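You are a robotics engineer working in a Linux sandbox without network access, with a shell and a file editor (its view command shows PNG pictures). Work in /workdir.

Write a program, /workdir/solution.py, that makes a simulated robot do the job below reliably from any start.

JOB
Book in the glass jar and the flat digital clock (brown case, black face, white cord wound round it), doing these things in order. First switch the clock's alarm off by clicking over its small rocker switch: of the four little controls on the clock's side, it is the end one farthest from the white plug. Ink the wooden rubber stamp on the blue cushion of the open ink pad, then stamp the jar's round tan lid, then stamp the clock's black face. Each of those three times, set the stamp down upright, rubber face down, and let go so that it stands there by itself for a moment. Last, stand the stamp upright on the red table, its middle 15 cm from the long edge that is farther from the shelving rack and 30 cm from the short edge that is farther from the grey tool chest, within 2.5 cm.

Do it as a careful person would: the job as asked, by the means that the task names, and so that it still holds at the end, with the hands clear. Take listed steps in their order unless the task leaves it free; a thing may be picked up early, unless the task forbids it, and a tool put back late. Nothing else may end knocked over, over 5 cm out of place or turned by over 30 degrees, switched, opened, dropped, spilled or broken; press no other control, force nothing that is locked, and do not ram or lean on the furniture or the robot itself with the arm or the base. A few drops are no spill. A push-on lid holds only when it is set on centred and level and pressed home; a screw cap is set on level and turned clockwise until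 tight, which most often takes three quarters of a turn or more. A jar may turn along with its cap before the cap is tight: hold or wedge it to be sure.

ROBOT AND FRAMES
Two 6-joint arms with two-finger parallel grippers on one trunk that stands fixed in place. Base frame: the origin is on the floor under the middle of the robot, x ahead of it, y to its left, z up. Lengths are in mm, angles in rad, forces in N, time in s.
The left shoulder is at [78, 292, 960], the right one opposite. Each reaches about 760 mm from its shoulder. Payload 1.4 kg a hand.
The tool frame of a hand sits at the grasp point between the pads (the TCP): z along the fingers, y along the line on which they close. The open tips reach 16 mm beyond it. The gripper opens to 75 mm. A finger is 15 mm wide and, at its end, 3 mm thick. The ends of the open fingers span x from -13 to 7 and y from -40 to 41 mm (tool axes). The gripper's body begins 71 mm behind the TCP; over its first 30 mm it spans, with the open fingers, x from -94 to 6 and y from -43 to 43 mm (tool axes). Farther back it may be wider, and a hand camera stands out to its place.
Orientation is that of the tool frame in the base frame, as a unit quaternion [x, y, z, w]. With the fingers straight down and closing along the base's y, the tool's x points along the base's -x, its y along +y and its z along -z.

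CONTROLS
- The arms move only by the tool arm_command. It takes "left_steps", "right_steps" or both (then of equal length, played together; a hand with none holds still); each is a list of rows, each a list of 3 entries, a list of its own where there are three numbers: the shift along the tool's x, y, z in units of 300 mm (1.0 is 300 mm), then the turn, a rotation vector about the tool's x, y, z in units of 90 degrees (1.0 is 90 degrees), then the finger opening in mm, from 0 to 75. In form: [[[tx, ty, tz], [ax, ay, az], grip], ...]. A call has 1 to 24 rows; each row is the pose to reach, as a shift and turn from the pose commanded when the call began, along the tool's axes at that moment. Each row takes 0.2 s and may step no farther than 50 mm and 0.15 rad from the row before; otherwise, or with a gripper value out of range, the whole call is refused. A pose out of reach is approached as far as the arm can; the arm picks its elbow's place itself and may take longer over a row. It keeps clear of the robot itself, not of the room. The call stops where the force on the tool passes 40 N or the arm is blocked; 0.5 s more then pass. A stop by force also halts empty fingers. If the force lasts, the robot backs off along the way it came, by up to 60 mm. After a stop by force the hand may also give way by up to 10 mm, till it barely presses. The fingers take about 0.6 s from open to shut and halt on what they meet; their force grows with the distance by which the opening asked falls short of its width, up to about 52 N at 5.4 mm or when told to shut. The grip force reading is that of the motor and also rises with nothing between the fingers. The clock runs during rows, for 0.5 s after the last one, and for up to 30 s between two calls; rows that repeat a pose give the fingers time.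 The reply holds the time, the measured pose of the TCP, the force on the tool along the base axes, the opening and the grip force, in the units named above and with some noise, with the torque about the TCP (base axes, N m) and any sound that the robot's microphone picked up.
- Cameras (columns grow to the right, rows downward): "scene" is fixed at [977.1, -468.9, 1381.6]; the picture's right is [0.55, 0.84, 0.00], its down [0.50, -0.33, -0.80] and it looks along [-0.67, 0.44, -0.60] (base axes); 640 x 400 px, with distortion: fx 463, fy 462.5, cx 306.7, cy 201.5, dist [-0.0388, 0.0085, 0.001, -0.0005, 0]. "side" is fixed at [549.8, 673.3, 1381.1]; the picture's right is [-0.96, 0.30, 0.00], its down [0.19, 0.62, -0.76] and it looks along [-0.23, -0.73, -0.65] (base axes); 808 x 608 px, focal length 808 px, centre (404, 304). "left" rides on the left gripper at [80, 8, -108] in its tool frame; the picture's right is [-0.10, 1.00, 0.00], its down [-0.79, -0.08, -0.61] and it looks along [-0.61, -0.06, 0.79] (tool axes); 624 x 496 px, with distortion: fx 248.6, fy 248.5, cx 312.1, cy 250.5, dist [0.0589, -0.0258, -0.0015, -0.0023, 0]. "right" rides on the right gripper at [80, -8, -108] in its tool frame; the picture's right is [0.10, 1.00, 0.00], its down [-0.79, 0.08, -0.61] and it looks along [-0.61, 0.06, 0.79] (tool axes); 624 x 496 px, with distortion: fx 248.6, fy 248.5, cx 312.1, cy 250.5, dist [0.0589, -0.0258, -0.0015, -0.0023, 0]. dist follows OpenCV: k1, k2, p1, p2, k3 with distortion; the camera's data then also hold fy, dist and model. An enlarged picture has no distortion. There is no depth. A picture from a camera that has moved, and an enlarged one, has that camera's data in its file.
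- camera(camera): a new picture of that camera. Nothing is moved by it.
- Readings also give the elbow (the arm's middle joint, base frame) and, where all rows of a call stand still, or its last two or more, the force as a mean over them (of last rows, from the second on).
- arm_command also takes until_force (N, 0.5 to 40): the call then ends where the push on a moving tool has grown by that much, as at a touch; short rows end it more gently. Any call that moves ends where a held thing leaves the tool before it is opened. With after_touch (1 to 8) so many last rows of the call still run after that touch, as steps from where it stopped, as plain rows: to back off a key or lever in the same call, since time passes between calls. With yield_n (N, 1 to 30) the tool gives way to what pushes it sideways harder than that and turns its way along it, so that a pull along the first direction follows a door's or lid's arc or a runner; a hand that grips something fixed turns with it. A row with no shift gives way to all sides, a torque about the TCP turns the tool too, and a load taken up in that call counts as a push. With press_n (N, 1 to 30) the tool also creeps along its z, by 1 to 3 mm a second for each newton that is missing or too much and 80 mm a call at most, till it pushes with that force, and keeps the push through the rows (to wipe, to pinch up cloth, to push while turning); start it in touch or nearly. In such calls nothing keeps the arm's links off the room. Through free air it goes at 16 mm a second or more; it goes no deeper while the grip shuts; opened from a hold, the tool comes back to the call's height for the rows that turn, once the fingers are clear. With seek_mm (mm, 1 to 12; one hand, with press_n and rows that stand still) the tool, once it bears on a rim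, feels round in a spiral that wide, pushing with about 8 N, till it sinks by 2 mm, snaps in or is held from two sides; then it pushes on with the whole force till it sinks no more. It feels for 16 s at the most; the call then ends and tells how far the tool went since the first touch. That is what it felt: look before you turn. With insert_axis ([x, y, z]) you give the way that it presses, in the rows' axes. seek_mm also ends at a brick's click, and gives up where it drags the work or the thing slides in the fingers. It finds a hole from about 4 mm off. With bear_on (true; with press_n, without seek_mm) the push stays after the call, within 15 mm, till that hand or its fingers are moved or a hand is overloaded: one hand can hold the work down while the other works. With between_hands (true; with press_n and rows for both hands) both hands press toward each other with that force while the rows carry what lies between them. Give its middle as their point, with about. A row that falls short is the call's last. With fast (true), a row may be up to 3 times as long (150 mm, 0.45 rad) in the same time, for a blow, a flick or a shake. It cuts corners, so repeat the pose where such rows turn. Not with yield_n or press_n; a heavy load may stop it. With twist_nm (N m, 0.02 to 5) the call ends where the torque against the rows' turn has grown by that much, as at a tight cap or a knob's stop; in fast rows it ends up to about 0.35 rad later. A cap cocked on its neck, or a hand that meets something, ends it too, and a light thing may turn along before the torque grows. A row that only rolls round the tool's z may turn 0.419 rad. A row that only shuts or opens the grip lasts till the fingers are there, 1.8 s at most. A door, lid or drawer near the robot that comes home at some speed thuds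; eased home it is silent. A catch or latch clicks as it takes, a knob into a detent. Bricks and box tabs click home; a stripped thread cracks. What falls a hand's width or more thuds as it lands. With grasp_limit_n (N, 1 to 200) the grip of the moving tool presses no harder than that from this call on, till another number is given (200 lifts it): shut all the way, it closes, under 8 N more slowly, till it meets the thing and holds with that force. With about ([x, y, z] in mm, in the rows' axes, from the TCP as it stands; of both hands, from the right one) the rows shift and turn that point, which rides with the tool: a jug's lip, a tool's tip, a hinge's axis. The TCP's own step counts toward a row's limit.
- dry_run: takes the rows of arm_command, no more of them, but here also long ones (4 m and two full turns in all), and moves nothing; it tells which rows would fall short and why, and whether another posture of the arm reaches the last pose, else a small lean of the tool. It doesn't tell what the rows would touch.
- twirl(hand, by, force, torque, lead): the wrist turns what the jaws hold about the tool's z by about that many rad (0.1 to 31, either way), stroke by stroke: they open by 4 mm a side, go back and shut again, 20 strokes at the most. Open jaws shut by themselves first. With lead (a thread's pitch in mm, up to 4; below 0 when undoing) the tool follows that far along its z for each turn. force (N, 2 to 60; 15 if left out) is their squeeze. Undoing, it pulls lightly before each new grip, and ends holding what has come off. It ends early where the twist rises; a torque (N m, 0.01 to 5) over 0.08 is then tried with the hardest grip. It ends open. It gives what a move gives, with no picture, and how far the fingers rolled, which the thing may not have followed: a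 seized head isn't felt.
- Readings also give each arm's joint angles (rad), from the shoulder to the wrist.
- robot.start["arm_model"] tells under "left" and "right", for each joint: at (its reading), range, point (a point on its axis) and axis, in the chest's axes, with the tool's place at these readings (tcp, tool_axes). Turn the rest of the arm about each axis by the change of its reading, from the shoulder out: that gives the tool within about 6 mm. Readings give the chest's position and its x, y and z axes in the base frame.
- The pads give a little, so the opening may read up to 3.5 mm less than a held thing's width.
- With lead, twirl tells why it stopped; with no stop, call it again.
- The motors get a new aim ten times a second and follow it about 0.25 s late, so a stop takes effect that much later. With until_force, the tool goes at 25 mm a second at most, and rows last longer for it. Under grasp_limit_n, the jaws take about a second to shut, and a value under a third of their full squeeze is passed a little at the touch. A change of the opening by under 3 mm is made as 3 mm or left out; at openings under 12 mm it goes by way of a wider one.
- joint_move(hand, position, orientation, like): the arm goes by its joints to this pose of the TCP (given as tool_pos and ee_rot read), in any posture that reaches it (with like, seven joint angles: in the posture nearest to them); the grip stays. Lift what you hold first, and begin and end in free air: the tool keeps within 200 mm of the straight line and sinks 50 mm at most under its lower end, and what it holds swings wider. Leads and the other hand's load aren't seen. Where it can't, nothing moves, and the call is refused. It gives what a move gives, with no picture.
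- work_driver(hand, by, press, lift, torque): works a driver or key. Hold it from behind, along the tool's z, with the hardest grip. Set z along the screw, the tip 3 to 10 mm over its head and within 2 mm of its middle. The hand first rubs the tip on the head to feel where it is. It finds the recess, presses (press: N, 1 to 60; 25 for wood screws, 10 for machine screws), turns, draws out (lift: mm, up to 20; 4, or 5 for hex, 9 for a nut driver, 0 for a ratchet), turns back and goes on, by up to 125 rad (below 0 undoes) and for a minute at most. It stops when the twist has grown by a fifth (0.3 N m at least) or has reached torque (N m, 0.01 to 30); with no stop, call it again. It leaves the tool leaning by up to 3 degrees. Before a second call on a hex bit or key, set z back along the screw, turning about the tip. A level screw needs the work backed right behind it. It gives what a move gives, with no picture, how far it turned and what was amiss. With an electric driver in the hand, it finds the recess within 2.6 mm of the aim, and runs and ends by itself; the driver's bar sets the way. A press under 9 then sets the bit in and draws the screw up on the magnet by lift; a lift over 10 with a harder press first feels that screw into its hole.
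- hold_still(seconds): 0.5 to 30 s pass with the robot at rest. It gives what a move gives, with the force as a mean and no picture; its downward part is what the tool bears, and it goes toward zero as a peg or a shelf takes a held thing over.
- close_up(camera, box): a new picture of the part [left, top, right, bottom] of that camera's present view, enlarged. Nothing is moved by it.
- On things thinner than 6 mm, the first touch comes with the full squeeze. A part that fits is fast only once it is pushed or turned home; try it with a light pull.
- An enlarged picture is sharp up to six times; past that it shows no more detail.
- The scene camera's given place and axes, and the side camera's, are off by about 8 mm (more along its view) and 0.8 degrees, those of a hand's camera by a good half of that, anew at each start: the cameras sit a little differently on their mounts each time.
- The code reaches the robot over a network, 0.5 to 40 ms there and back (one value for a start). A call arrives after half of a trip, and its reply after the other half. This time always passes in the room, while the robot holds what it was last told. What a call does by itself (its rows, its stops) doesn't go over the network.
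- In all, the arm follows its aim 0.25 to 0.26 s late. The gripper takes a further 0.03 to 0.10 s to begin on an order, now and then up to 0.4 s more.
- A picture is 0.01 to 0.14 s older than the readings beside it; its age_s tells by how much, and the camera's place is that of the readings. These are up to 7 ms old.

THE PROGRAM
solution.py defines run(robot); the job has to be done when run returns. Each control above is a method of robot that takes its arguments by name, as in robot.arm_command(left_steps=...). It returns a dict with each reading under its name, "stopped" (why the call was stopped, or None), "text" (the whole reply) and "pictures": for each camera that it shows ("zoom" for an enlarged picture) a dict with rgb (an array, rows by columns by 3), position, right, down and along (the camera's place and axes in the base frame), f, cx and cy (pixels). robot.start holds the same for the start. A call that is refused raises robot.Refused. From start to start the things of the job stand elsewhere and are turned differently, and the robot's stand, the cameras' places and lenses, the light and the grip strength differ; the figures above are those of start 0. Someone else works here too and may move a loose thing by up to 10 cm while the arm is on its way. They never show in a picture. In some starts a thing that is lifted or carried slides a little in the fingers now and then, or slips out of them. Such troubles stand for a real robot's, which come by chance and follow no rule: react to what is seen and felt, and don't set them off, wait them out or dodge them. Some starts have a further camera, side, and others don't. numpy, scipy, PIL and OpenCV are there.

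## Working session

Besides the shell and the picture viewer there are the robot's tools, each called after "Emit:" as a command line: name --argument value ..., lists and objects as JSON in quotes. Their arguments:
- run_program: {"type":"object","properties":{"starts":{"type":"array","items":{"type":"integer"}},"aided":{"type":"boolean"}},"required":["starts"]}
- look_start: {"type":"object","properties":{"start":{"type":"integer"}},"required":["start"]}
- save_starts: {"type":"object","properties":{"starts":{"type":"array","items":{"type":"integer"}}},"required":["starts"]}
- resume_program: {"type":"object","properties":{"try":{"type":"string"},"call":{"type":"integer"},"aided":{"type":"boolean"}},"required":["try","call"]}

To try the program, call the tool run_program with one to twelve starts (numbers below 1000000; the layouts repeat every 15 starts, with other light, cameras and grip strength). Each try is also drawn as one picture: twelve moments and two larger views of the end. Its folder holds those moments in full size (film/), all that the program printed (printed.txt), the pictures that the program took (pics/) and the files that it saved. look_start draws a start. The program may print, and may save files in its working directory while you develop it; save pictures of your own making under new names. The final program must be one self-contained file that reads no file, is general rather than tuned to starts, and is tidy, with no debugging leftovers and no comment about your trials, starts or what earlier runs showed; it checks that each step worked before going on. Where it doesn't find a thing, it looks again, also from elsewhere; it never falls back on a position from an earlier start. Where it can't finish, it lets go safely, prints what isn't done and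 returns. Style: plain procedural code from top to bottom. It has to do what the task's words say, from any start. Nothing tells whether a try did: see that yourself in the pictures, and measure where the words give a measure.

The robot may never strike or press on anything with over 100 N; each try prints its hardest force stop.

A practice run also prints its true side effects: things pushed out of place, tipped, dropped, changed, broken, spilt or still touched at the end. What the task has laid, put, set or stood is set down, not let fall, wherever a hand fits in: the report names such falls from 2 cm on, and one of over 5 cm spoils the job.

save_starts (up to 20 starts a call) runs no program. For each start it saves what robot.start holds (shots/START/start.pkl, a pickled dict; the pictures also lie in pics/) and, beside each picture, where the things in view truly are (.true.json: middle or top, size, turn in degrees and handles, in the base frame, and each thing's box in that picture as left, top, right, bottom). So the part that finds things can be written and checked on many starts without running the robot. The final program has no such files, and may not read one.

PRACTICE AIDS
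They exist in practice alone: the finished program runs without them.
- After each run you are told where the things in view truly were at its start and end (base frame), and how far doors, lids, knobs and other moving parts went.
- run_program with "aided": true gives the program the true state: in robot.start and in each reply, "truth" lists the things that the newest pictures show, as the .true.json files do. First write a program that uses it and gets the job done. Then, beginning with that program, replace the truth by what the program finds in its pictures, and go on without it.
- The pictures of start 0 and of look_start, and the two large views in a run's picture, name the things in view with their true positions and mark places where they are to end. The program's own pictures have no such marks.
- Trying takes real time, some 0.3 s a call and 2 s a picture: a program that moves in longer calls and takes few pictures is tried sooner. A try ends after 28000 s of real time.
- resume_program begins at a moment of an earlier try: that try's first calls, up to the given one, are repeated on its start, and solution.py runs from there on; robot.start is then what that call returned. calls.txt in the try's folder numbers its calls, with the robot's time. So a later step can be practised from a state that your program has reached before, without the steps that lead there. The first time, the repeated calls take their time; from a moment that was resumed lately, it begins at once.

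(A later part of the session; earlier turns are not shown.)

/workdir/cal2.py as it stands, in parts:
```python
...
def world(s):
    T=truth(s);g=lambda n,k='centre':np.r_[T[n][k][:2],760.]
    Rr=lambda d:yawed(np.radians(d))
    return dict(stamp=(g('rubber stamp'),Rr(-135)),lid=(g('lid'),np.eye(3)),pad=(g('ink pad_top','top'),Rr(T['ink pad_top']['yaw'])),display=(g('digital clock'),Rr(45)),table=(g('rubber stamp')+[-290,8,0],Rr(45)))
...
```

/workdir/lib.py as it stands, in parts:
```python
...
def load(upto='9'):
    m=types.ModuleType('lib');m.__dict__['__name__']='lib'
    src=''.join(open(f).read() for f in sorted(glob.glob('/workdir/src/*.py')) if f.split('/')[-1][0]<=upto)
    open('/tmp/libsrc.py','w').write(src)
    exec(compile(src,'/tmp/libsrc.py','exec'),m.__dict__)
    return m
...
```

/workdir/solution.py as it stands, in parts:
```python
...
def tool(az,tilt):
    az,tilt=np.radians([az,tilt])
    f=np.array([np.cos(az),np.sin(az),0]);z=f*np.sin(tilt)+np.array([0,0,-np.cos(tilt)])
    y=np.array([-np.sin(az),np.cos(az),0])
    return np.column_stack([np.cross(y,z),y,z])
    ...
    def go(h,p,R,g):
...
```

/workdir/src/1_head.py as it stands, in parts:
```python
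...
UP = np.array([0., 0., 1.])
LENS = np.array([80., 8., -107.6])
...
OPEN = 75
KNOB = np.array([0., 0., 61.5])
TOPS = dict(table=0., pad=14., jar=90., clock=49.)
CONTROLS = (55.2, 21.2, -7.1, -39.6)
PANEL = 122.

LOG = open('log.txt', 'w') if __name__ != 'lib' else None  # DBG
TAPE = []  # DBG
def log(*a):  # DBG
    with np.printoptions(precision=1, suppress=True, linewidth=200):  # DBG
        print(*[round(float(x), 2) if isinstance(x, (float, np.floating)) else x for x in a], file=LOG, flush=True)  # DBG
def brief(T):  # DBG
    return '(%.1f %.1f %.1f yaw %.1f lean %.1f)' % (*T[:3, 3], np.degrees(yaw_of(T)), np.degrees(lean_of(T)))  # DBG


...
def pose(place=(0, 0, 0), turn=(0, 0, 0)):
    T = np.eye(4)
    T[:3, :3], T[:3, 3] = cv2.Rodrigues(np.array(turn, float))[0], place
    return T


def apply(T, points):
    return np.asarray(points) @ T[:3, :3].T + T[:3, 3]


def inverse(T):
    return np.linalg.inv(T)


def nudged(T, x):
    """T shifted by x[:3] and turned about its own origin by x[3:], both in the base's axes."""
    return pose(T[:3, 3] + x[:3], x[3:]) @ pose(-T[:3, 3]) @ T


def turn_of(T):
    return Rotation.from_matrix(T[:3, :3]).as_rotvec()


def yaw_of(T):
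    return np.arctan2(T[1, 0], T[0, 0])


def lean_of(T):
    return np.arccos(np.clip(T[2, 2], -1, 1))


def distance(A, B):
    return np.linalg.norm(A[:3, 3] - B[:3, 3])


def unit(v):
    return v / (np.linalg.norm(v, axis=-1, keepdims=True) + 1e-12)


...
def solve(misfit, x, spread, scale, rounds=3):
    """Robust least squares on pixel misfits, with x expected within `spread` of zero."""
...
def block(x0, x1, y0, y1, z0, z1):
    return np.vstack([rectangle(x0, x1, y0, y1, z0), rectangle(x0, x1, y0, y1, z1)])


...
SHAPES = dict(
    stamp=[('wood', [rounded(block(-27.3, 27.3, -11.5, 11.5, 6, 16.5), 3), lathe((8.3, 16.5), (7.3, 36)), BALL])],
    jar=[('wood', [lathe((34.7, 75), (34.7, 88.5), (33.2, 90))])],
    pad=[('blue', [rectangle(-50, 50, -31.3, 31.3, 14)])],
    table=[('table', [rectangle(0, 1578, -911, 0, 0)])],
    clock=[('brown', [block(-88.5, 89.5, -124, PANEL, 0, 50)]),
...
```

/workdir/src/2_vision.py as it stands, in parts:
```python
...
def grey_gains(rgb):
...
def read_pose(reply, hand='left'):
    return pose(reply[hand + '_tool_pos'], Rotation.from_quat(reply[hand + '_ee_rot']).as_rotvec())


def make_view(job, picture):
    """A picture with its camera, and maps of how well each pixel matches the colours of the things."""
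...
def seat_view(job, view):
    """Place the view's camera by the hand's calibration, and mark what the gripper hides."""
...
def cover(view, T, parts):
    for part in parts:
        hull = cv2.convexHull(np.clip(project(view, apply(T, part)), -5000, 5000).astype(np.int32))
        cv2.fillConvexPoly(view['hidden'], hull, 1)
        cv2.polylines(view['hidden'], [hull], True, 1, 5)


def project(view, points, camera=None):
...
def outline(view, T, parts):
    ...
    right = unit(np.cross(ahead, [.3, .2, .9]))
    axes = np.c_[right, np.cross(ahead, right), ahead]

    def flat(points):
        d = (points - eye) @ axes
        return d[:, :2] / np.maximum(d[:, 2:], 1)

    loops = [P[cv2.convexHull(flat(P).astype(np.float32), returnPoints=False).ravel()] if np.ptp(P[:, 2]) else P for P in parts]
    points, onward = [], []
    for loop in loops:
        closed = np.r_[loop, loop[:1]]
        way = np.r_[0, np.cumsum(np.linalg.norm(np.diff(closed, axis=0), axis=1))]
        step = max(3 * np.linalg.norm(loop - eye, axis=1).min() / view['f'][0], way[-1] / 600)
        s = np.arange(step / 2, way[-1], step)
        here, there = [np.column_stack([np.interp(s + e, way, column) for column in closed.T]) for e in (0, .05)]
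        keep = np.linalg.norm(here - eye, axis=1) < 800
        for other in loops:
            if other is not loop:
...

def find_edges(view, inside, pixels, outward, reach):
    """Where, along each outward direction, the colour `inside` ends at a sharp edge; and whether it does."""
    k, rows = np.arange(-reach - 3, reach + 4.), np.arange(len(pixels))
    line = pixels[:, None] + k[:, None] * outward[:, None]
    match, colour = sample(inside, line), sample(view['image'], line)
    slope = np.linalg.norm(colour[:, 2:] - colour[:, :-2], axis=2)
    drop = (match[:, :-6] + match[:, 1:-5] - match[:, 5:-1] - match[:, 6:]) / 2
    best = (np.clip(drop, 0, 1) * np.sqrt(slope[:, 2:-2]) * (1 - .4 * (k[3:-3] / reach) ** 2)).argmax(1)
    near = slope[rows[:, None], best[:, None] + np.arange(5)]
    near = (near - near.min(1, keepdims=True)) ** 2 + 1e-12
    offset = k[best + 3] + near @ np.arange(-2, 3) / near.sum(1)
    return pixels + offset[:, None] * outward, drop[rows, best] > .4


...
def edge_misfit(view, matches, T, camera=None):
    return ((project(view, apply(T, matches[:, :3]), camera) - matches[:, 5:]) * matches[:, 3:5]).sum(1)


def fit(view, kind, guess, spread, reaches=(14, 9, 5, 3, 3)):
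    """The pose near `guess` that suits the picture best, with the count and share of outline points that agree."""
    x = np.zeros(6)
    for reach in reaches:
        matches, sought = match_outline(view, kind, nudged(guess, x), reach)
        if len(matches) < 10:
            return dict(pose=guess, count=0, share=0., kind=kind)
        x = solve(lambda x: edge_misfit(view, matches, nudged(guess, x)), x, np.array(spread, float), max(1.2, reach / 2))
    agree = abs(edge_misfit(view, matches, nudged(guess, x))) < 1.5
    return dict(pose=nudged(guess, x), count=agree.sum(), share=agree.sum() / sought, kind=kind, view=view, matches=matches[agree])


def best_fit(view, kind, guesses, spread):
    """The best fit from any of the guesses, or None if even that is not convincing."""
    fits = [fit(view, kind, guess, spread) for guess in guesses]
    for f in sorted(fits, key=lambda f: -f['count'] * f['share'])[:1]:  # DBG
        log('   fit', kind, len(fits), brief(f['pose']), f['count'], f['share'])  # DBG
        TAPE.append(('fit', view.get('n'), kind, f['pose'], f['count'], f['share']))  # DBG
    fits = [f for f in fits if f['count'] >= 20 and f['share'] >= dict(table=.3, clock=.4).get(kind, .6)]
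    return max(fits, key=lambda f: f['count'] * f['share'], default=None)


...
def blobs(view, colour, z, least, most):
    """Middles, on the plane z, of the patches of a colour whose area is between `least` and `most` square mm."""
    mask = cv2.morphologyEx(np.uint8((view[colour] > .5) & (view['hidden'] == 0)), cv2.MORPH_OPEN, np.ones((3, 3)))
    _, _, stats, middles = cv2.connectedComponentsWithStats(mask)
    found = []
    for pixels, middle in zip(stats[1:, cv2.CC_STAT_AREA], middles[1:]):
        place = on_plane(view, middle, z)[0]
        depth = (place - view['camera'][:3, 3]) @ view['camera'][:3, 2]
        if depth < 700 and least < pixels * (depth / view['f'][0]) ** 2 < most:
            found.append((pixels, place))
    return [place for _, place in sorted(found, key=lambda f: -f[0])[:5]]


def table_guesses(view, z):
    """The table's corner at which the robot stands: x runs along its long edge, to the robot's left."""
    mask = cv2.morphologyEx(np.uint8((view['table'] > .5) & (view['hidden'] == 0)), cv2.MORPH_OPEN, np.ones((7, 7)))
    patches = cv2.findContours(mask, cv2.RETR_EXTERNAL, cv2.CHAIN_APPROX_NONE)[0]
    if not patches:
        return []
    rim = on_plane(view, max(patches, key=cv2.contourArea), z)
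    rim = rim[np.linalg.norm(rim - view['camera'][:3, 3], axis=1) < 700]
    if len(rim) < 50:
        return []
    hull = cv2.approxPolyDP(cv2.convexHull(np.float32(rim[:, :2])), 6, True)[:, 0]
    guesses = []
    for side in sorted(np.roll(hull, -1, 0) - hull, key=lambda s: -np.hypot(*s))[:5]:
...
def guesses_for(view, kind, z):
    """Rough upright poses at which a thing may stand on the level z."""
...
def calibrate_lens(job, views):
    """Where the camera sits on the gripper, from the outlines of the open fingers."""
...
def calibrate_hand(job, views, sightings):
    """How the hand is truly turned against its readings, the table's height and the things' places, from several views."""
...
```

View /workdir/v/a.png

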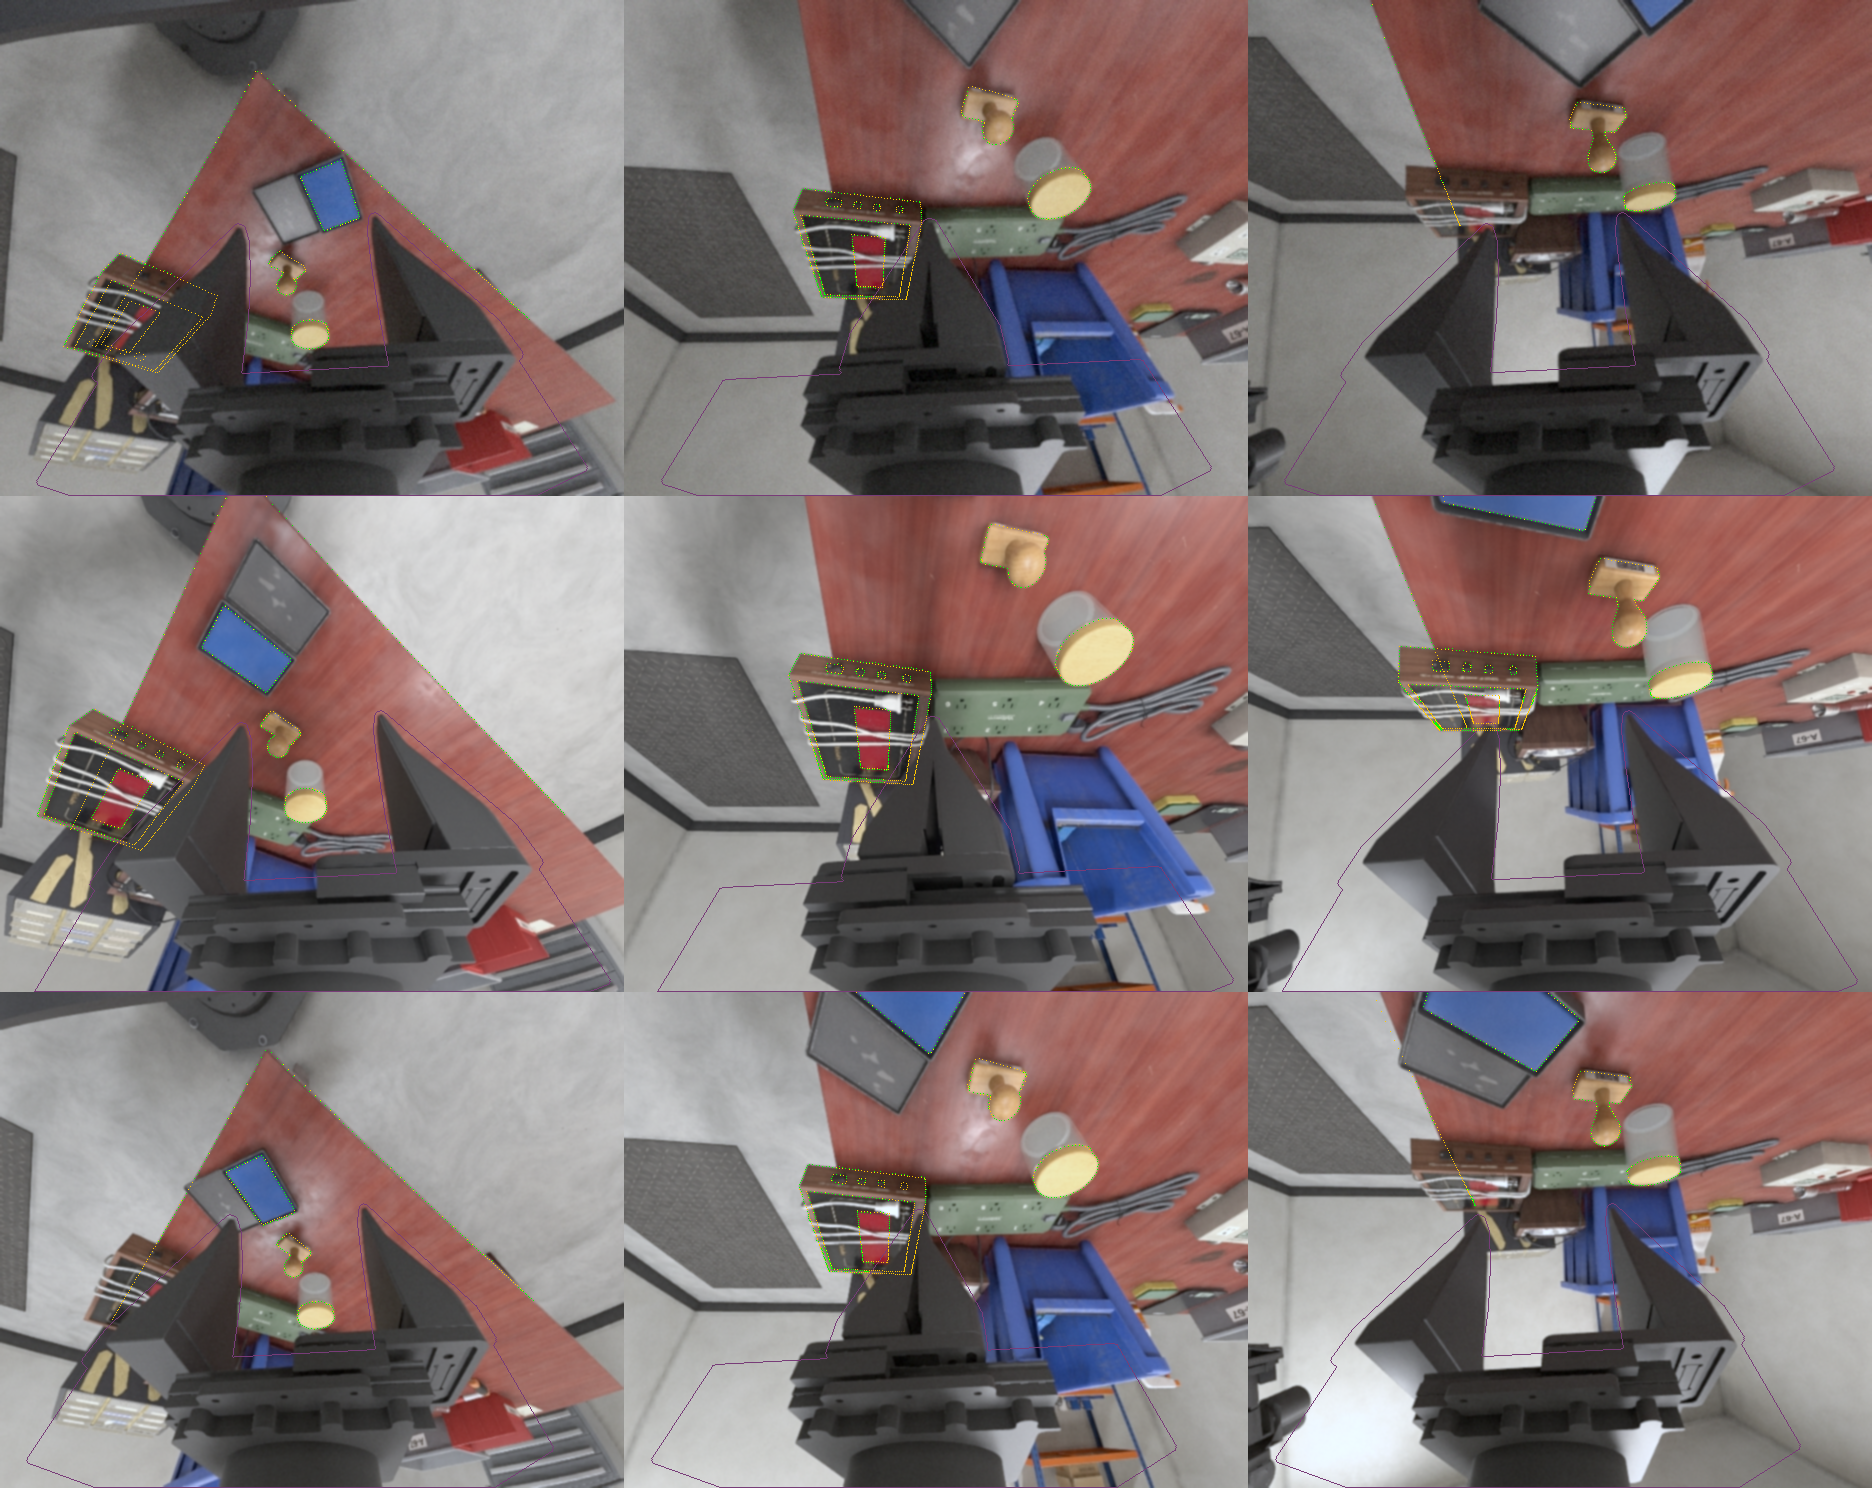

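```bash
cd /workdir && python3 - <<'E'
s=open('src/2_vision.py').read()
a=s.index("    points, onward = [], []\n    for loop in loops:");b=s.index("def find_edges")
s=s[:a]+'''    found = []
    for loop in loops:
        closed = np.r_[loop, loop[:1]]
        way = np.r_[0, np.cumsum(np.linalg.norm(np.diff(closed, axis=0), axis=1))]
        dense = np.column_stack([np.interp(np.arange(0, way[-1], max(.3, way[-1] / 3000)), way, column) for column in closed.T])
        pixels = project(view, apply(T, dense))
        steps = np.diff(pixels, axis=0)
        keep = np.diff(np.r_[0, np.cumsum(np.linalg.norm(steps, axis=1)) // 3]) > 0
        keep &= np.linalg.norm(dense[:-1] - eye, axis=1) < 800
        points, outward = dense[:-1][keep], unit(steps[keep])[:, ::-1] * [1, -1]
        keep = np.ones(len(points), bool)
        for other in loops:
            if other is not loop:
                corners = flat(other)
                out = unit(np.roll(corners, -1, 0) - corners)[:, ::-1] * [1, -1]
                keep &= (flat(points) @ out.T - (corners * out).sum(1)).max(1) > -1e-3
        found.append(np.c_[points, outward][keep])
    return np.hsplit(np.vstack(found), [3])


'''+s[b:]
s=s.replace('''    agree = abs(edge_misfit(view, matches, nudged(guess, x))) < 1.5
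''','''    agree = abs(edge_misfit(view, matches, nudged(guess, x))) < 1.5
    if kind == 'table' and (abs(matches[agree, :2]) > 1).sum(0).min() < 25:
        agree[:] = False    # one edge alone does not fix the corner
''')
s=s.replace("dict(table=.3, clock=.4).get(kind, .6)","dict(table=.4, clock=.5).get(kind, .6)")
open('src/2_vision.py','w').write(s)
E
cat > src/3_arm.py <<'E'


# The arm

def hand_pose(job):
    return read_pose(job['reply']) @ job['twist']


def hand_at(place, heading, tilt, point=(0, 0, 0)):
    """The hand with its tool point at `place`, its fingers closing level and tilted from straight down toward the heading."""
    return pose(place, UP * heading) @ pose(turn=(0, np.pi - tilt, 0)) @ pose(-np.array(point, float))


def bearing(job, place):
    """The heading in which the arm points straight at a place."""
    x, y = place[:2] - apply(job['chest'], job['model']['point'][0])[:2]
    return np.arctan2(y, x)


def heading_of(hand):
    return np.arctan2(-hand[0, 1], hand[1, 1])


def backed(hand, back, up):
    heading = heading_of(hand)
    return pose((-back * np.cos(heading), -back * np.sin(heading), up)) @ hand


def reach_margin(job, hand):
    """How far (rad) the joints stay from their limits and the elbow from straight with the hand there; -1 out of reach."""
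    model, goal = job['model'], inverse(job['chest']) @ hand @ inverse(job['twist'])
    points, axes, limits = np.array(model['point']), unit(np.array(model['axis'])), np.array(model['range'])
    limits[3, 0] = .3
    home, angles = pose(model['tcp']), np.array(model['at'])
    home[:3, :3] = np.transpose(model['tool_axes'])
    for _ in range(25):
        T, lines = np.eye(4), []
        for point, axis, change in zip(points, axes, angles - model['at']):
            lines.append((apply(T, point), T[:3, :3] @ axis))
            T = T @ pose(point, axis * change) @ pose(-point)
        T, (pivots, turns) = T @ home, np.transpose(lines, (1, 0, 2))
        error = np.r_[goal[:3, 3] - T[:3, 3], 200 * turn_of(goal @ inverse(T))]
        if np.linalg.norm(error) < 1:
            return np.minimum(angles - limits[:, 0], limits[:, 1] - angles)[axes.any(1)].min()
        J = np.c_[np.cross(turns, T[:3, 3] - pivots), 200 * turns].T
        step = J.T @ np.linalg.solve(J @ J.T + 25 * np.eye(6), error)
        angles = np.clip(angles + step / max(1, abs(step).max() / .5), *limits.T)
    return -1


def ground_under(job, points, margin=0., ignore=()):
    """The height of whatever stands under each point."""
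    ground = np.full(len(points), job['level'])
    for kind, corners in BULK:
        if kind in job['places'] and kind not in ignore:
            flat = pose(job['places'][kind][:3, 3] * [1, 1, 0], UP * yaw_of(job['places'][kind]))
            box, local = apply(inverse(flat) @ job['places'][kind], corners), apply(inverse(flat), points)
            over = ((local > box.min(0) - margin) & (local < box.max(0) + margin))[:, :2].all(1)
            ground[over] = np.maximum(ground[over], box[:, 2].max())
    return ground


def headroom(job, hand, ignore=(), load=None):
    """The least height of the hand, and of a stamp that it carries, over what is under them."""
    points = apply(hand, HAND if load is None else np.r_[HAND, apply(load, SOLE)])
    return (points[:, 2] - ground_under(job, points, 10., ignore)).min()


def between(A, B, share):
    step = inverse(A) @ B
    return A @ pose(step[:3, 3] * share, turn_of(step) * share)


def command(job, rows, hand='left', **options):
    job['reply'] = job['robot'].arm_command(**{hand + '_steps': rows}, **options)
    if job['reply']['stopped'] or 'sound' in job['reply']['text'] or 'reach' in job['reply']['text']:  # DBG
        log('   !!', job['reply']['text'].split('time:')[0][:300], job['reply']['stopped'], [l for l in job['reply']['text'].split('\n') if 'sound' in l])  # DBG
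    job['calls'] = job.get('calls', 0) + 1  # DBG


def rows_for(step, grip, pace):
    """Rows for a straight move with a gentle start and end, at most 23 of them; and whether they go the whole way."""
    shift, turn = step[:3, 3], turn_of(step)
    count = int(max(np.linalg.norm(shift) / pace, np.linalg.norm(turn) / .09)) + 1
    s = np.arange(1, min(count, 23) + 1) / min(count, 23)
    shares = s * s * (3 - 2 * s) * min(1, 23 / count)
    return [[list(shift * k / 300), list(turn * k / (np.pi / 2)), grip] for k in shares], count <= 23


def move(job, goal, pace=28., **options):
    """Move the hand straight to a pose. Returns False if the move was stopped."""
    while True:
        rows, whole = rows_for(inverse(read_pose(job['reply'])) @ goal @ inverse(job['twist']), job['grip'], pace)
        command(job, rows, **options)
        log('  move %d' % len(rows), brief(goal @ pose(turn=(0, np.pi, 0))), 'err', hand_pose(job)[:3, 3] - goal[:3, 3], np.degrees(turn_of(hand_pose(job) @ inverse(goal))), 'F', np.array(job['reply']['left_wrist_force']), 'w', job['reply']['left_grip_width'], 't', job['reply']['time'], '#', job['calls'])  # DBG
        if whole or job['reply']['stopped']:
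            return not job['reply']['stopped']


def settle(job, goal, within=1.5, pace=15.):
    """Move to a pose, then take up what the soft joints left over."""
    for _ in range(6):
        if not move(job, goal, pace):
            return False
        if distance(hand_pose(job), goal) < within:
            break
    return distance(hand_pose(job), goal) < within + 3


def set_grip(job, opening, **options):
    job['grip'] = opening
    command(job, [[[0, 0, 0], [0, 0, 0], opening]] * 2, **options)
    log('  grip', opening, job['reply']['left_grip_width'], job['reply']['left_finger_force'], 'at', hand_pose(job)[:3, 3], 'F', np.array(job['reply']['left_wrist_force']))  # DBG


def within_reach(job, hand):
    """The pose, drawn toward the shoulder as far as it takes to reach it."""
    heading = bearing(job, hand[:3, 3])
    for back in (0, 20, 40, 70, 100, 140, -20, -50):
        drawn = pose((-back * np.cos(heading), -back * np.sin(heading), 0)) @ hand
        if reach_margin(job, drawn) > .05:
            return drawn
    return hand


def travel(job, goal, ignore=()):
    """Move the hand to a pose by the lowest way that passes clear of everything."""
    start, ways = hand_pose(job), []

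    def room(hand):
        return headroom(job, hand, ignore, job['held'])

    wanted = min(15., room(start) - 1, room(goal) - 1)
    for rise in (None, 0, 25, 50, 80, 120, 170):
        way = [start, goal]
        if rise is not None:
            top = max(start[2, 3], goal[2, 3]) + rise
            way[1:1] = [within_reach(job, pose(UP * (top - T[2, 3])) @ T) for T in way if top > T[2, 3] + 5]
        least = min(room(between(A, B, k)) - (wanted if min(distance(between(A, B, k), T) for T in (start, goal)) < 30 else 15.)
                    for A, B in zip(way, way[1:]) for k in np.linspace(0, 1, 25))
        ways.append((least, way))
        if least >= 0:
            break
    log(' travel', len(ways), [w[0].round() for w in ways])  # DBG
    return all(move(job, T) for T in max(ways, key=lambda w: w[0])[1][1:])


def park_right_arm(job):
    """Raise the right hand and take it to its own side."""
    start = read_pose(job['reply'], 'right')
    for goal in (pose(UP * max(0, 1000 - start[2, 3])) @ start, hand_at(np.array([270., -440., 1010.]), 0., 0.)):
        while distance(read_pose(job['reply'], 'right'), goal) > 40:
            rows, whole = rows_for(inverse(read_pose(job['reply'], 'right')) @ goal, OPEN, 28.)
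            command(job, rows, 'right')
            if whole or job['reply']['stopped']:
                break
E
python3 - <<'E'
s=open('/workdir/src/1_head.py').read()
s+='''BULK = [('pad', block(-56, 56, -109, 109, 0, 16)), ('jar', block(-35, 35, -35, 35, 0, 90)),
        ('clock', block(-95, 95, -124, 126, 0, 58)), ('clock', block(15, 72, 85, 114, 0, 65)),
        ('stamp', block(-31, 31, -16, 16, 0, 18)), ('stamp', block(-16, 16, -16, 16, 0, 78))]
SOLE = np.array([[x, y, 0.] for x in (-30, 0, 30) for y in (-15, 15)])
HAND = np.array([[x, y, z] for xs, ys, zs in (((-6, 7), (-41, -20, 0, 20, 41), (16,)), ((-30, 10), (-52, -26, 0, 26, 52), (-30,)),
                                              ((-94, -45, 8), (-62, -30, 0, 30, 62), (-71, -101, -150)),
                                              ((60, 80), (-14, 8, 30), (-95, -125)), ((97,), (-14, 8, 30), (-97, -118)))
                 for x in xs for y in ys for z in zs], float)
'''
s=s.replace("PANEL = 122.\n","""PANEL = 122.
GRASP = np.array([-3., 0., -2.])
FINGERTIP = np.array([-4.5, 0., 15.])
ROCKER = np.array([-33.5, PANEL + 6, 26.])
LANE = np.array([-12., 65., 0.])
LOOKOUTS = [((430, 80, 1000), 15), ((340, 160, 960), 40), ((290, 190, 1010), 5), ((400, 260, 990), 20), ((360, 20, 990), 20)]
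""")
open('/workdir/src/1_head.py','w').write(s)
E
cat > src/4_job.py <<'E'


# Looking

def look(job):
    view = make_view(job, job['robot'].camera(camera='left')['pictures']['left'])
    job['calls'] = job.get('calls', 0) + 1  # DBG
    job['n'] = view['n'] = job.get('n', 0) + 1  # DBG
    log('  look', view['n'], '#', job['calls'])  # DBG
    TAPE.append(('view', view['n'], job['calls'], {k: v for k, v in job['reply'].items() if k != 'pictures'}, {k: job[k] for k in ('gains', 'lens', 'twist', 'level', 'held')}, dict(job['places'])))  # DBG
    return view


def go_to_lookout(job, number):
    place, tilt = LOOKOUTS[number]
    place = np.array(place, float)
    travel(job, hand_at(place, bearing(job, place), np.radians(tilt)))


def survey(job):
    """Calibrate the hand and find all the things, from as many lookouts as it takes."""
    views = [make_view(job, job['reply']['pictures']['left'])]
    for number in range(len(LOOKOUTS)):
        go_to_lookout(job, number)
        views.append(look(job))
        if number == 0:
            continue
        calibrate_lens(job, views)
        for kinds, spread in ((['table', 'pad', 'jar', 'stamp'], [30, 30, 25, .07, .07, .5]), (list(SHAPES), [30, 30, 6, .015, .015, .5])):
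            for view in views:
                seat_view(job, view)
            sightings = [best_fit(view, kind, guesses_for(view, kind, job['level']), spread) for view in views for kind in kinds]
            if any(sightings):
                calibrate_hand(job, views, [s for s in sightings if s])
        log('survey', {k: brief(T) for k, T in job['places'].items()})  # DBG
        if len(job['places']) == len(SHAPES):
            return
    raise RuntimeError('not found: ' + ', '.join(kind for kind in SHAPES if kind not in job['places']))


def follow(job, view, kind):
    """Update a thing's place from a picture, if it is still about where it was."""
    found = best_fit(view, kind, [job['places'][kind]], [8, 8, 4, .012, .012, .08])
    if found:
        job['places'][kind] = pose(found['pose'][:3, 3], UP * yaw_of(found['pose']))
    return found


def follow_held(job, view):
    """Update how the stamp sits in the fingers, and hide it from the fits of other things."""
    found = best_fit(view, 'stamp', [view['tool'] @ job['held']], [4, 4, 4, .15, .15, .15])
    if found:
        job['held'] = inverse(view['tool']) @ found['pose']
        cover(view, found['pose'], SHAPES['stamp'][0][1] + [BULK[-2][1]])
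        log('   held knob', apply(job['held'], KNOB), 'turn', np.degrees(turn_of(pose(turn=-UP * yaw_of(found['pose'])) @ found['pose'])))  # DBG
    return found


# The steps

def switch_alarm_off(job):
    def press_pose(back, up=0.):
        clock = job['places']['clock']
        return backed(hand_at(apply(clock, ROCKER), yaw_of(clock) - np.pi / 2, np.radians(48), FINGERTIP), back, up)

    set_grip(job, 0)
    travel(job, press_pose(70, 40))
    follow(job, look(job), 'clock')
    settle(job, press_pose(30), 3)
    follow(job, look(job), 'clock')
    job['robot'].close_up(camera='left', box=[230, 130, 430, 289])  # DBG
    settle(job, press_pose(10))
    follow(job, look(job), 'clock')
    settle(job, press_pose(5), 1)
    for k in range(14):
        tip = apply(inverse(job['places']['clock']) @ hand_pose(job), FINGERTIP) - ROCKER
        log('  tip', tip, np.array(job['reply']['left_wrist_force']) @ job['places']['clock'][:3, :3])  # DBG
        if tip[1] < -8 or 'click' in job['reply']['text']:
            break
        move(job, press_pose(tip[1] - 2))
    log(job['reply']['text'])  # DBG
    look(job)  # DBG
    move(job, press_pose(30))
    follow(job, look(job), 'clock')
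    job['robot'].close_up(camera='left', box=[230, 130, 430, 289])  # DBG
    move(job, press_pose(70, 40))
    set_grip(job, OPEN)


def spot_on(job, kind):
    """Where the stamp is to stand on a thing, with its long side along x."""
    place = dict(clock=LANE, table=np.array([300., -150., 0.])).get(kind, 0) + UP * TOPS[kind]
    return job['places'][kind] @ pose(place)


def wrap(angle, period):
    return (angle + period / 2) % period - period / 2


def peek(hand):
    """A pose from which the camera sees past the carried stamp to where it is to go."""
    return backed(hand, 45 + 110 * max(0, np.pi - lean_of(hand) - .8), 55)


def plan_carry(job, kind):
    """A grasp of the stamp that also reaches the spot on `kind`: its heading and tilt, and the stamp's yaw there."""
    stamp, spot = job['places']['stamp'], spot_on(job, kind)
    knob, plans = apply(stamp, KNOB), []
    ahead, there = bearing(job, knob), bearing(job, spot[:3, 3])
    for tilt in np.radians(np.arange(30, 66, 3)):
        for swing in np.radians(np.arange(-70, 71, 10)):
            if kind in ('pad', 'clock'):
                swings = [wrap(yaw_of(spot) - yaw_of(stamp) + ahead + swing - there, np.pi)]
            else:
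                swings = np.radians(np.arange(-50, 51, 10))
            for swing_there in swings:
                yaw = yaw_of(stamp) + there + swing_there - ahead - swing
                cost = swing ** 2 + swing_there ** 2 + 2 * (tilt - .7) ** 2
                if kind == 'jar':
                    lane = spot_on(job, 'clock')
                    cost += .7 * wrap(yaw_of(lane) - bearing(job, lane[:3, 3]) - yaw + there, np.pi) ** 2
                plans.append((cost, ahead + swing, tilt, yaw))
    plans.sort()
    for margin, room in ((.3, 15), (.1, 8)):
        for _, heading, tilt, yaw in plans:
            take = hand_at(knob, heading, tilt, GRASP)
            give = pose(spot[:3, 3], UP * yaw) @ inverse(stamp) @ take
            if min(headroom(job, T, ['stamp']) for T in (take, give)) > room and all(
                    reach_margin(job, T) > margin for T in (backed(give, 0, 15), backed(take, 0, 20), peek(give), give, take @ pose(UP * -60))):
                log('plan', kind, np.degrees([heading - ahead, tilt, yaw, wrap(heading_of(give) - there, 2 * np.pi)]), margin)  # DBG
                return heading, tilt, yaw
    raise RuntimeError('no grasp of the stamp reaches the ' + kind)


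def pick_up(job, heading, tilt):
    def grasp(back):
        return hand_at(apply(job['places']['stamp'], KNOB), heading, tilt, GRASP) @ pose(UP * -back)

    travel(job, grasp(65))
    follow(job, look(job), 'stamp')
    settle(job, grasp(20), 3)
    follow(job, look(job), 'stamp')
    settle(job, grasp(0))
    follow(job, look(job), 'stamp')  # DBG
    set_grip(job, 0, grasp_limit_n=30)
    job['held'] = inverse(hand_pose(job)) @ job['places'].pop('stamp')
    follow_held(job, look(job))  # DBG
    move(job, backed(hand_pose(job), 0, 25), 10)
    follow_held(job, look(job))


def set_down(job, kind, yaw):
    def landing():
        stamp = hand_pose(job) @ job['held']
        hand = pose(turn=UP * (yaw - yaw_of(stamp))) @ hand_pose(job)
        hand = hand_at(np.zeros(3), heading_of(hand), tilt)
        sole = apply(hand @ job['held'], SOLE)
        return pose(spot_on(job, kind)[:3, 3] - np.r_[sole[:, :2].mean(0), sole[:, 2].min()]) @ hand

    tilt = np.pi - lean_of(hand_pose(job))
    travel(job, peek(landing()))
    view = look(job)
    follow_held(job, view)
    if kind != 'table':
        follow(job, view, kind)
    settle(job, backed(landing(), 0, 15), 3)
    view = look(job)
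    follow_held(job, view)
    if kind != 'table':
        follow(job, view, kind)
    settle(job, backed(landing(), 0, 7), 2)
    goal = landing()
    for k in range(7):
        gap = hand_pose(job)[2, 3] - goal[2, 3]
        move(job, backed(goal, 0, gap - 2))
        log('  gap', hand_pose(job)[2, 3] - goal[2, 3], job['reply']['left_wrist_force'][2])  # DBG
    follow_held(job, look(job))
    job['places']['stamp'], job['held'] = hand_pose(job) @ job['held'], None
    set_grip(job, OPEN)
    move(job, hand_pose(job) @ pose(UP * -65), 15)
    job['reply'] = job['robot'].hold_still(seconds=2)
    job['calls'] += 1  # DBG
    follow(job, look(job), 'stamp')
    log('STOOD', kind, (inverse(spot_on(job, kind)) @ job['places']['stamp'])[:3, 3], [(t['centre'], t['yaw'], t['tilt']) for t in job['reply'].get('truth', []) if t['name'] == 'rubber stamp'])  # DBG


def run(robot):
    start = robot.start
    job = dict(robot=robot, reply=start, model=start['arm_model']['left'], chest=pose(start['chest position']),
               gains=grey_gains(start['pictures']['left']['rgb']), lens=LENS, twist=np.eye(4), level=760.,
               places={}, held=None, grip=OPEN)
    try:
        survey(job)
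        park_right_arm(job)
        switch_alarm_off(job)
        for kind in ('pad', 'jar', 'clock', 'table'):
            heading, tilt, yaw = plan_carry(job, kind)
            pick_up(job, heading, tilt)
            set_down(job, kind, yaw)
        go_to_lookout(job, 2)
        look(job)  # DBG
    except Exception:  # DBG
        log(traceback.format_exc()); print(traceback.format_exc()[-600:])  # DBG
    finally:  # DBG
        pickle.dump(TAPE, open('tape.pkl', 'wb'))  # DBG
E
cat > build.py <<'E'
"""python3 build.py dev|final"""
import glob,sys,re
src=''.join(open(f).read() for f in sorted(glob.glob('/workdir/src/*.py')))
if sys.argv[1]=='final':
    src=''.join(l for l in src.splitlines(True) if not l.rstrip().endswith('# DBG'))
    src=re.sub(r'\n{4,}','\n\n\n',src)
compile(src,'solution.py','exec')
open('/workdir/solution.py','w').write(src);print(len(src.splitlines()),'lines')
E
python3 t1.py | grep -v '   fit' && python3 - <<'E'
import lib,pickle,time,numpy as np,kin
L=lib.load('4');st=pickle.load(open('shots/0/start.pkl','rb'))
job=dict(reply=st,model=st['arm_model']['left'],chest=L.pose(st['chest position']),twist=np.eye(4),level=760.,held=None,places={})
print(np.abs(L.hand_at(np.zeros(3),.3,.7)[:3,:3]-kin.tool(np.degrees(.3),np.degrees(.7))).max(),L.heading_of(L.hand_at(np.zeros(3),.3,.7)))
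from cal2 import world
for s in range(15):
    W=world(s);job['places']={{'lid':'jar','display':'clock'}.get(k,k):L.pose(p,[0,0,np.arctan2(R[1,0],R[0,0])]) for k,(p,R) in W.items()}
    t=time.time()
    for k in ('pad','jar','clock','table'):
        h,ti,y=L.plan_carry(job,k);job['places']['stamp']=L.pose(L.spot_on(job,k)[:3,3],L.UP*y)
    print(s,time.time()-t)
E
python3 build.py dev
```

```text
lens [ 0.7  3.1 -1.2] 159 155
hand [-2.3  1.6 -1.5] 759.8 0.97 [ 1.1 -0.7  2.7  0.3  1.4  0.4 -1.3 -0.9 -3.2]
time 0.8254473209381104
hand [-0.5 -0.1  0. ] 762.41 0.98 [ 1.  -0.7  3.3  0.   1.6 -0.6 -1.1 -1.  -2.7]
time 3.313002347946167
stamp (492.1 138.0 762.4 yaw 42.7 lean 0.0) [495.0, 142.0, 799.0]
jar (604.7 168.5 762.4 yaw -2.2 lean 0.0) [608.0, 170.0, 837.0]
clock (590.3 -164.8 762.4 yaw 45.6 lean 0.0) [586.0, -161.0, 785.0]
(364.2 223.1 762.4 yaw 17.5 lean 0.0) {'name': 'ink pad', 'top': [367.0, 229.0, 774.0], 'size': [96.0, 58.0], 'yaw': -163.0} (202.7 141.9 762.4 yaw 46.0 lean 0.0)
lens [-0.   0.8  2.4] 179 175
hand [-1.1  2.2 -0.4] 763.13 0.86 [-0.   0.4  4.6 -0.6  0.6  1.5  0.8 -1.1 -6.1]
time 0.9089851379394531
hand [-0.4 -0.1 -0.2] 764.42 0.99 [-0.3 -0.8  3.4 -0.6  1.4  0.8  0.8 -0.7 -4.2]
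time 3.5829720497131348
stamp (457.7 171.9 764.4 yaw 45.6 lean 0.0) [460.0, 177.0, 799.0]
jar (570.1 201.0 764.4 yaw 0.6 lean 0.0) [573.0, 205.0, 837.0]
clock (551.6 -131.6 764.4 yaw 45.1 lean 0.0) [551.0, -126.0, 785.0]
(335.9 147.7 764.4 yaw 45.8 lean 0.0) {'name': 'ink pad', 'top': [338.0, 154.0, 774.0], 'size': [96.0, 58.0], 'yaw': 45.0} (169.8 178.5 764.4 yaw 45.4 lean 0.0)
lens [ 1.2  8.1 -4.1] 174 158
hand [-0.7 -1.5  0.4] 756.38 0.94 [ 0.7  0.8  0.4  0.2  0.2 -1.1 -1.  -1.   0.7]
time 1.017756700515747
hand [-0.2 -0.2 -0.2] 757.6 0.91 [ 1.1  0.2 -0.3 -0.4  0.5 -1.2 -0.7 -0.7  1.5]
time 3.5696258544921875
stamp (495.6 143.2 757.6 yaw 42.9 lean 0.0) [495.0, 142.0, 799.0]
jar (609.5 171.1 757.6 yaw -3.0 lean 0.0) [608.0, 170.0, 837.0]
clock (585.4 -162.0 757.6 yaw 44.3 lean 0.0) [586.0, -161.0, 785.0]
(373.5 111.5 757.6 yaw 19.8 lean 0.0) {'name': 'ink pad', 'top': [373.0, 109.0, 774.0], 'size': [96.0, 58.0], 'yaw': -161.0} (204.9 155.6 757.6 yaw 44.6 lean 0.0)
3.3306690738754696e-16 0.3
plan pad [  20.    39.  -163.   -14.9] 0.3
plan jar [ -20.    39.  -123.3   20. ] 0.3
plan clock [ -10.    42.  -135.     6.9] 0.3
plan table [  0.   42.  -98.5   0. ] 0.3
0 0.07706928253173828
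plan pad [ -20.    39.  -110.    20.2] 0.3
plan jar [  0.   39.  -98.2 -10. ] 0.3
plan clock [   0.    42.  -135.    -8.3] 0.3
plan table [  0.   42.  -98.5   0. ] 0.3
1 0.07490086555480957
plan pad [  40.    39.  -220.   -38.8] 0.3
plan jar [ 20.   39.  112.9 -20. ] 0.3
plan clock [ 20.   45.   45.  -19.3] 0.3
plan table [ 0.  42.  81.4  0. ] 0.3
2 0.09287643432617188
plan pad [ -10.    39.  -138.     2.3] 0.3
plan jar [   0.    39.  -116.2    0. ] 0.3
plan clock [   0.    54.  -135.     7.5] 0.3
plan table [   0.   54. -102.    0.] 0.3
3 0.7409882545471191
plan pad [ -10.    39.  -135.     0.6] 0.3
plan jar [ -10.    39.  -107.8    0. ] 0.3
plan clock [   0.    39.  -135.     3.9] 0.3
plan table [  0.   39.  -94.5   0. ] 0.3
4 0.06890439987182617
plan pad [  20.    39.  -195.   -20.6] 0.3
plan jar [-20.   39.  229.8  20. ] 0.3
plan clock [ -10.    45.  -135.    13.5] 0.3
plan table [  0.   42.  -98.6   0. ] 0.3
5 0.0959012508392334
plan pad [  30.    39.  -225.   -39.8] 0.3
plan jar [ 20.   39.  111.9 -30. ] 0.3
plan clock [ 20.   45.   45.  -18.3] 0.3
plan table [ 0.  42.  81.5  0. ] 0.3
6 0.09303641319274902
plan pad [-40.   39.  -58.   48.6] 0.3
plan jar [ 20.  39. -81. -20.] 0.3
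plan clock [  10.    45.  -135.   -15.8] 0.3
plan table [  0.   42.  -98.6   0. ] 0.3
7 0.10155725479125977
plan pad [ -20.    39.  -122.    12.6] 0.3
plan jar [  0.   39.  -94.2   0. ] 0.3
plan clock [   0.    39.  -135.    -9.5] 0.3
plan table [  0.   39.  -94.8   0. ] 0.3
8 0.07026553153991699
plan pad [-30.   39.  -77.   27.5] 0.3
plan jar [ 10.   39.  -90.9 -10. ] 0.3
plan clock [  10.    39.  -135.    -2.9] 0.3
plan table [  0.   39.  -94.5   0. ] 0.3
9 0.06945085525512695
plan pad [  40.    39.  -229.   -42.9] 0.3
plan jar [ 20.  39. 110. -20.] 0.3
plan clock [ 20.   42.   45.  -16.6] 0.3
plan table [ 0.  42.  80.8  0. ] 0.3
10 0.0853886604309082
plan pad [ -10.    39.  -128.    17.4] 0.3
plan jar [   0.   39. -101.    0.] 0.3
plan clock [   0.    39.  -135.    -2.8] 0.3
plan table [  0.   39.  -94.5   0. ] 0.3
11 0.07354426383972168
plan pad [  10.    39.  -161.    -4.6] 0.3
plan jar [ -10.   39. -123.   10.] 0.3
plan clock [ -10.    42.  -135.     6.5] 0.3
plan table [  0.   42.  -98.5   0. ] 0.3
12 0.07578492164611816
plan pad [  10.    39.  -166.    -7.2] 0.3
plan jar [ -10.    39.  -124.3   10. ] 0.3
plan clock [ -10.    42.  -135.     7.8] 0.3
plan table [  0.   42.  -99.2   0. ] 0.3
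13 0.07585787773132324
plan pad [  30.    39.  -212.   -34.1] 0.3
plan jar [-30.   39.  217.5  20. ] 0.3
plan clock [ -20.    42.  -135.    16.1] 0.3
plan table [  0.   42.  -98.5   0. ] 0.3
14 0.0798342227935791
793 lines
```

```bash
cd /workdir && python3 - <<'E'
s=open('src/4_job.py').read()
s=s.replace("""    views = [make_view(job, job['reply']['pictures']['left'])]
    for number""","""    views = [make_view(job, job['reply']['pictures']['left'])]
    park_right_arm(job)
    for number""").replace("        survey(job)\n        park_right_arm(job)\n","        survey(job)\n")
open('src/4_job.py','w').write(s)
E
python3 build.py dev
```

```text
793 lines
```

Emit:
run_program --starts '[0]' --aided true

```text
start 0: the program ran to its end; ended at 153 s after 174 calls; force stops 0; side effects: none; picture: runs/007_start0/film.png
truly, at the start (base frame, mm): alarm switch middle [469.0, -100.0, 786.0], turned to 12.0 degrees (shut -12.0, open 12.0); rubber stamp middle [495.0, 142.0, 799.0], turned -135.0 degrees; ink pad top [367.0, 229.0, 774.0], turned -163.0 degrees; lid middle [608.0, 170.0, 837.0], turned -135.0 degrees; digital clock middle [586.0, -161.0, 785.0], turned -135.0 degrees; red table top [1115.0, 386.0, 760.0], turned -135.0 degrees; ink pad middle [377.0, 194.0, 768.0], turned -163.0 degrees; frosted glass jar middle [608.0, 170.0, 797.0], turned -135.0 degrees; minute button middle [513.0, -58.0, 786.0], slid to -0.0 (shut 0.0, open 2.0); hour button middle [537.0, -34.0, 786.0], slid to -0.0 (shut 0.0, open 2.0); alarm set button middle [493.0, -78.0, 786.0], slid to -0.0 (shut 0.0, open 2.0); clock plug middle [544.0, -62.0, 814.0], turned -42.0 degrees; number 6 strip outlet middle [616.0, 7.0, 789.0], slid to -0.0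 (shut 0.0, open 0.0)
truly, at the end (base frame, mm): alarm switch middle [469.0, -100.0, 786.0], turned to 11.9 degrees (shut -12.0, open 12.0); rubber stamp middle [523.0, 253.0, 799.0], turned -98.0 degrees; ink pad top [367.0, 229.0, 774.0], turned -163.0 degrees; lid middle [608.0, 170.0, 837.0], turned -135.0 degrees; digital clock middle [586.0, -161.0, 785.0], turned -135.0 degrees; red table top [1115.0, 386.0, 760.0], turned -135.0 degrees; ink pad middle [377.0, 194.0, 768.0], turned -163.0 degrees; frosted glass jar middle [608.0, 170.0, 797.0], turned -135.0 degrees; hour button middle [537.0, -35.0, 786.0], slid to -0.0 (shut 0.0, open 2.0); minute button middle [513.0, -58.0, 786.0], slid to -0.0 (shut 0.0, open 2.0); alarm set button middle [493.0, -78.0, 786.0], slid to -0.0 (shut 0.0, open 2.0); clock plug middle [544.0, -62.0, 814.0], turned -42.0 degrees; number 6 strip outlet middle [616.0, 7.0, 789.0], slid to -0.0 (shut 0.0, open 0.0)
truly, parts that move: alarm switch turns from -12 (shut) to 12 (open) degrees: 12 at the start, 11.7 to 12 on the way, 11.9 at the end; minute button slides from 0 (shut) to 2 (open) mm: -0 at the start, -0 to -0 on the way, -0 at the end; hour button slides from 0 (shut) to 2 (open) mm: -0 at the start, -0 to -0 on the way, -0 at the end; alarm set button slides from 0 (shut) to 2 (open) mm: -0 at the start, -0 to -0 on the way, -0 at the end; number 6 strip outlet slides from 0 (shut) to 0 (open) mm: -0 at the start, -0 to -0 on the way, -0 at the end; number 5 strip outlet slides from 0 (shut) to 0 (open) mm: -0 at the start, -0 to -0 on the way, -0 at the end; number 3 strip outlet slides from 0 (shut) to 0 (open) mm: -0 at the start, -0 to -0 on the way, -0 at the end; number 4 strip outlet slides from 0 (shut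) to 0 (open) mm: -0 at the start, -0 to -0 on the way, -0 at the end
```

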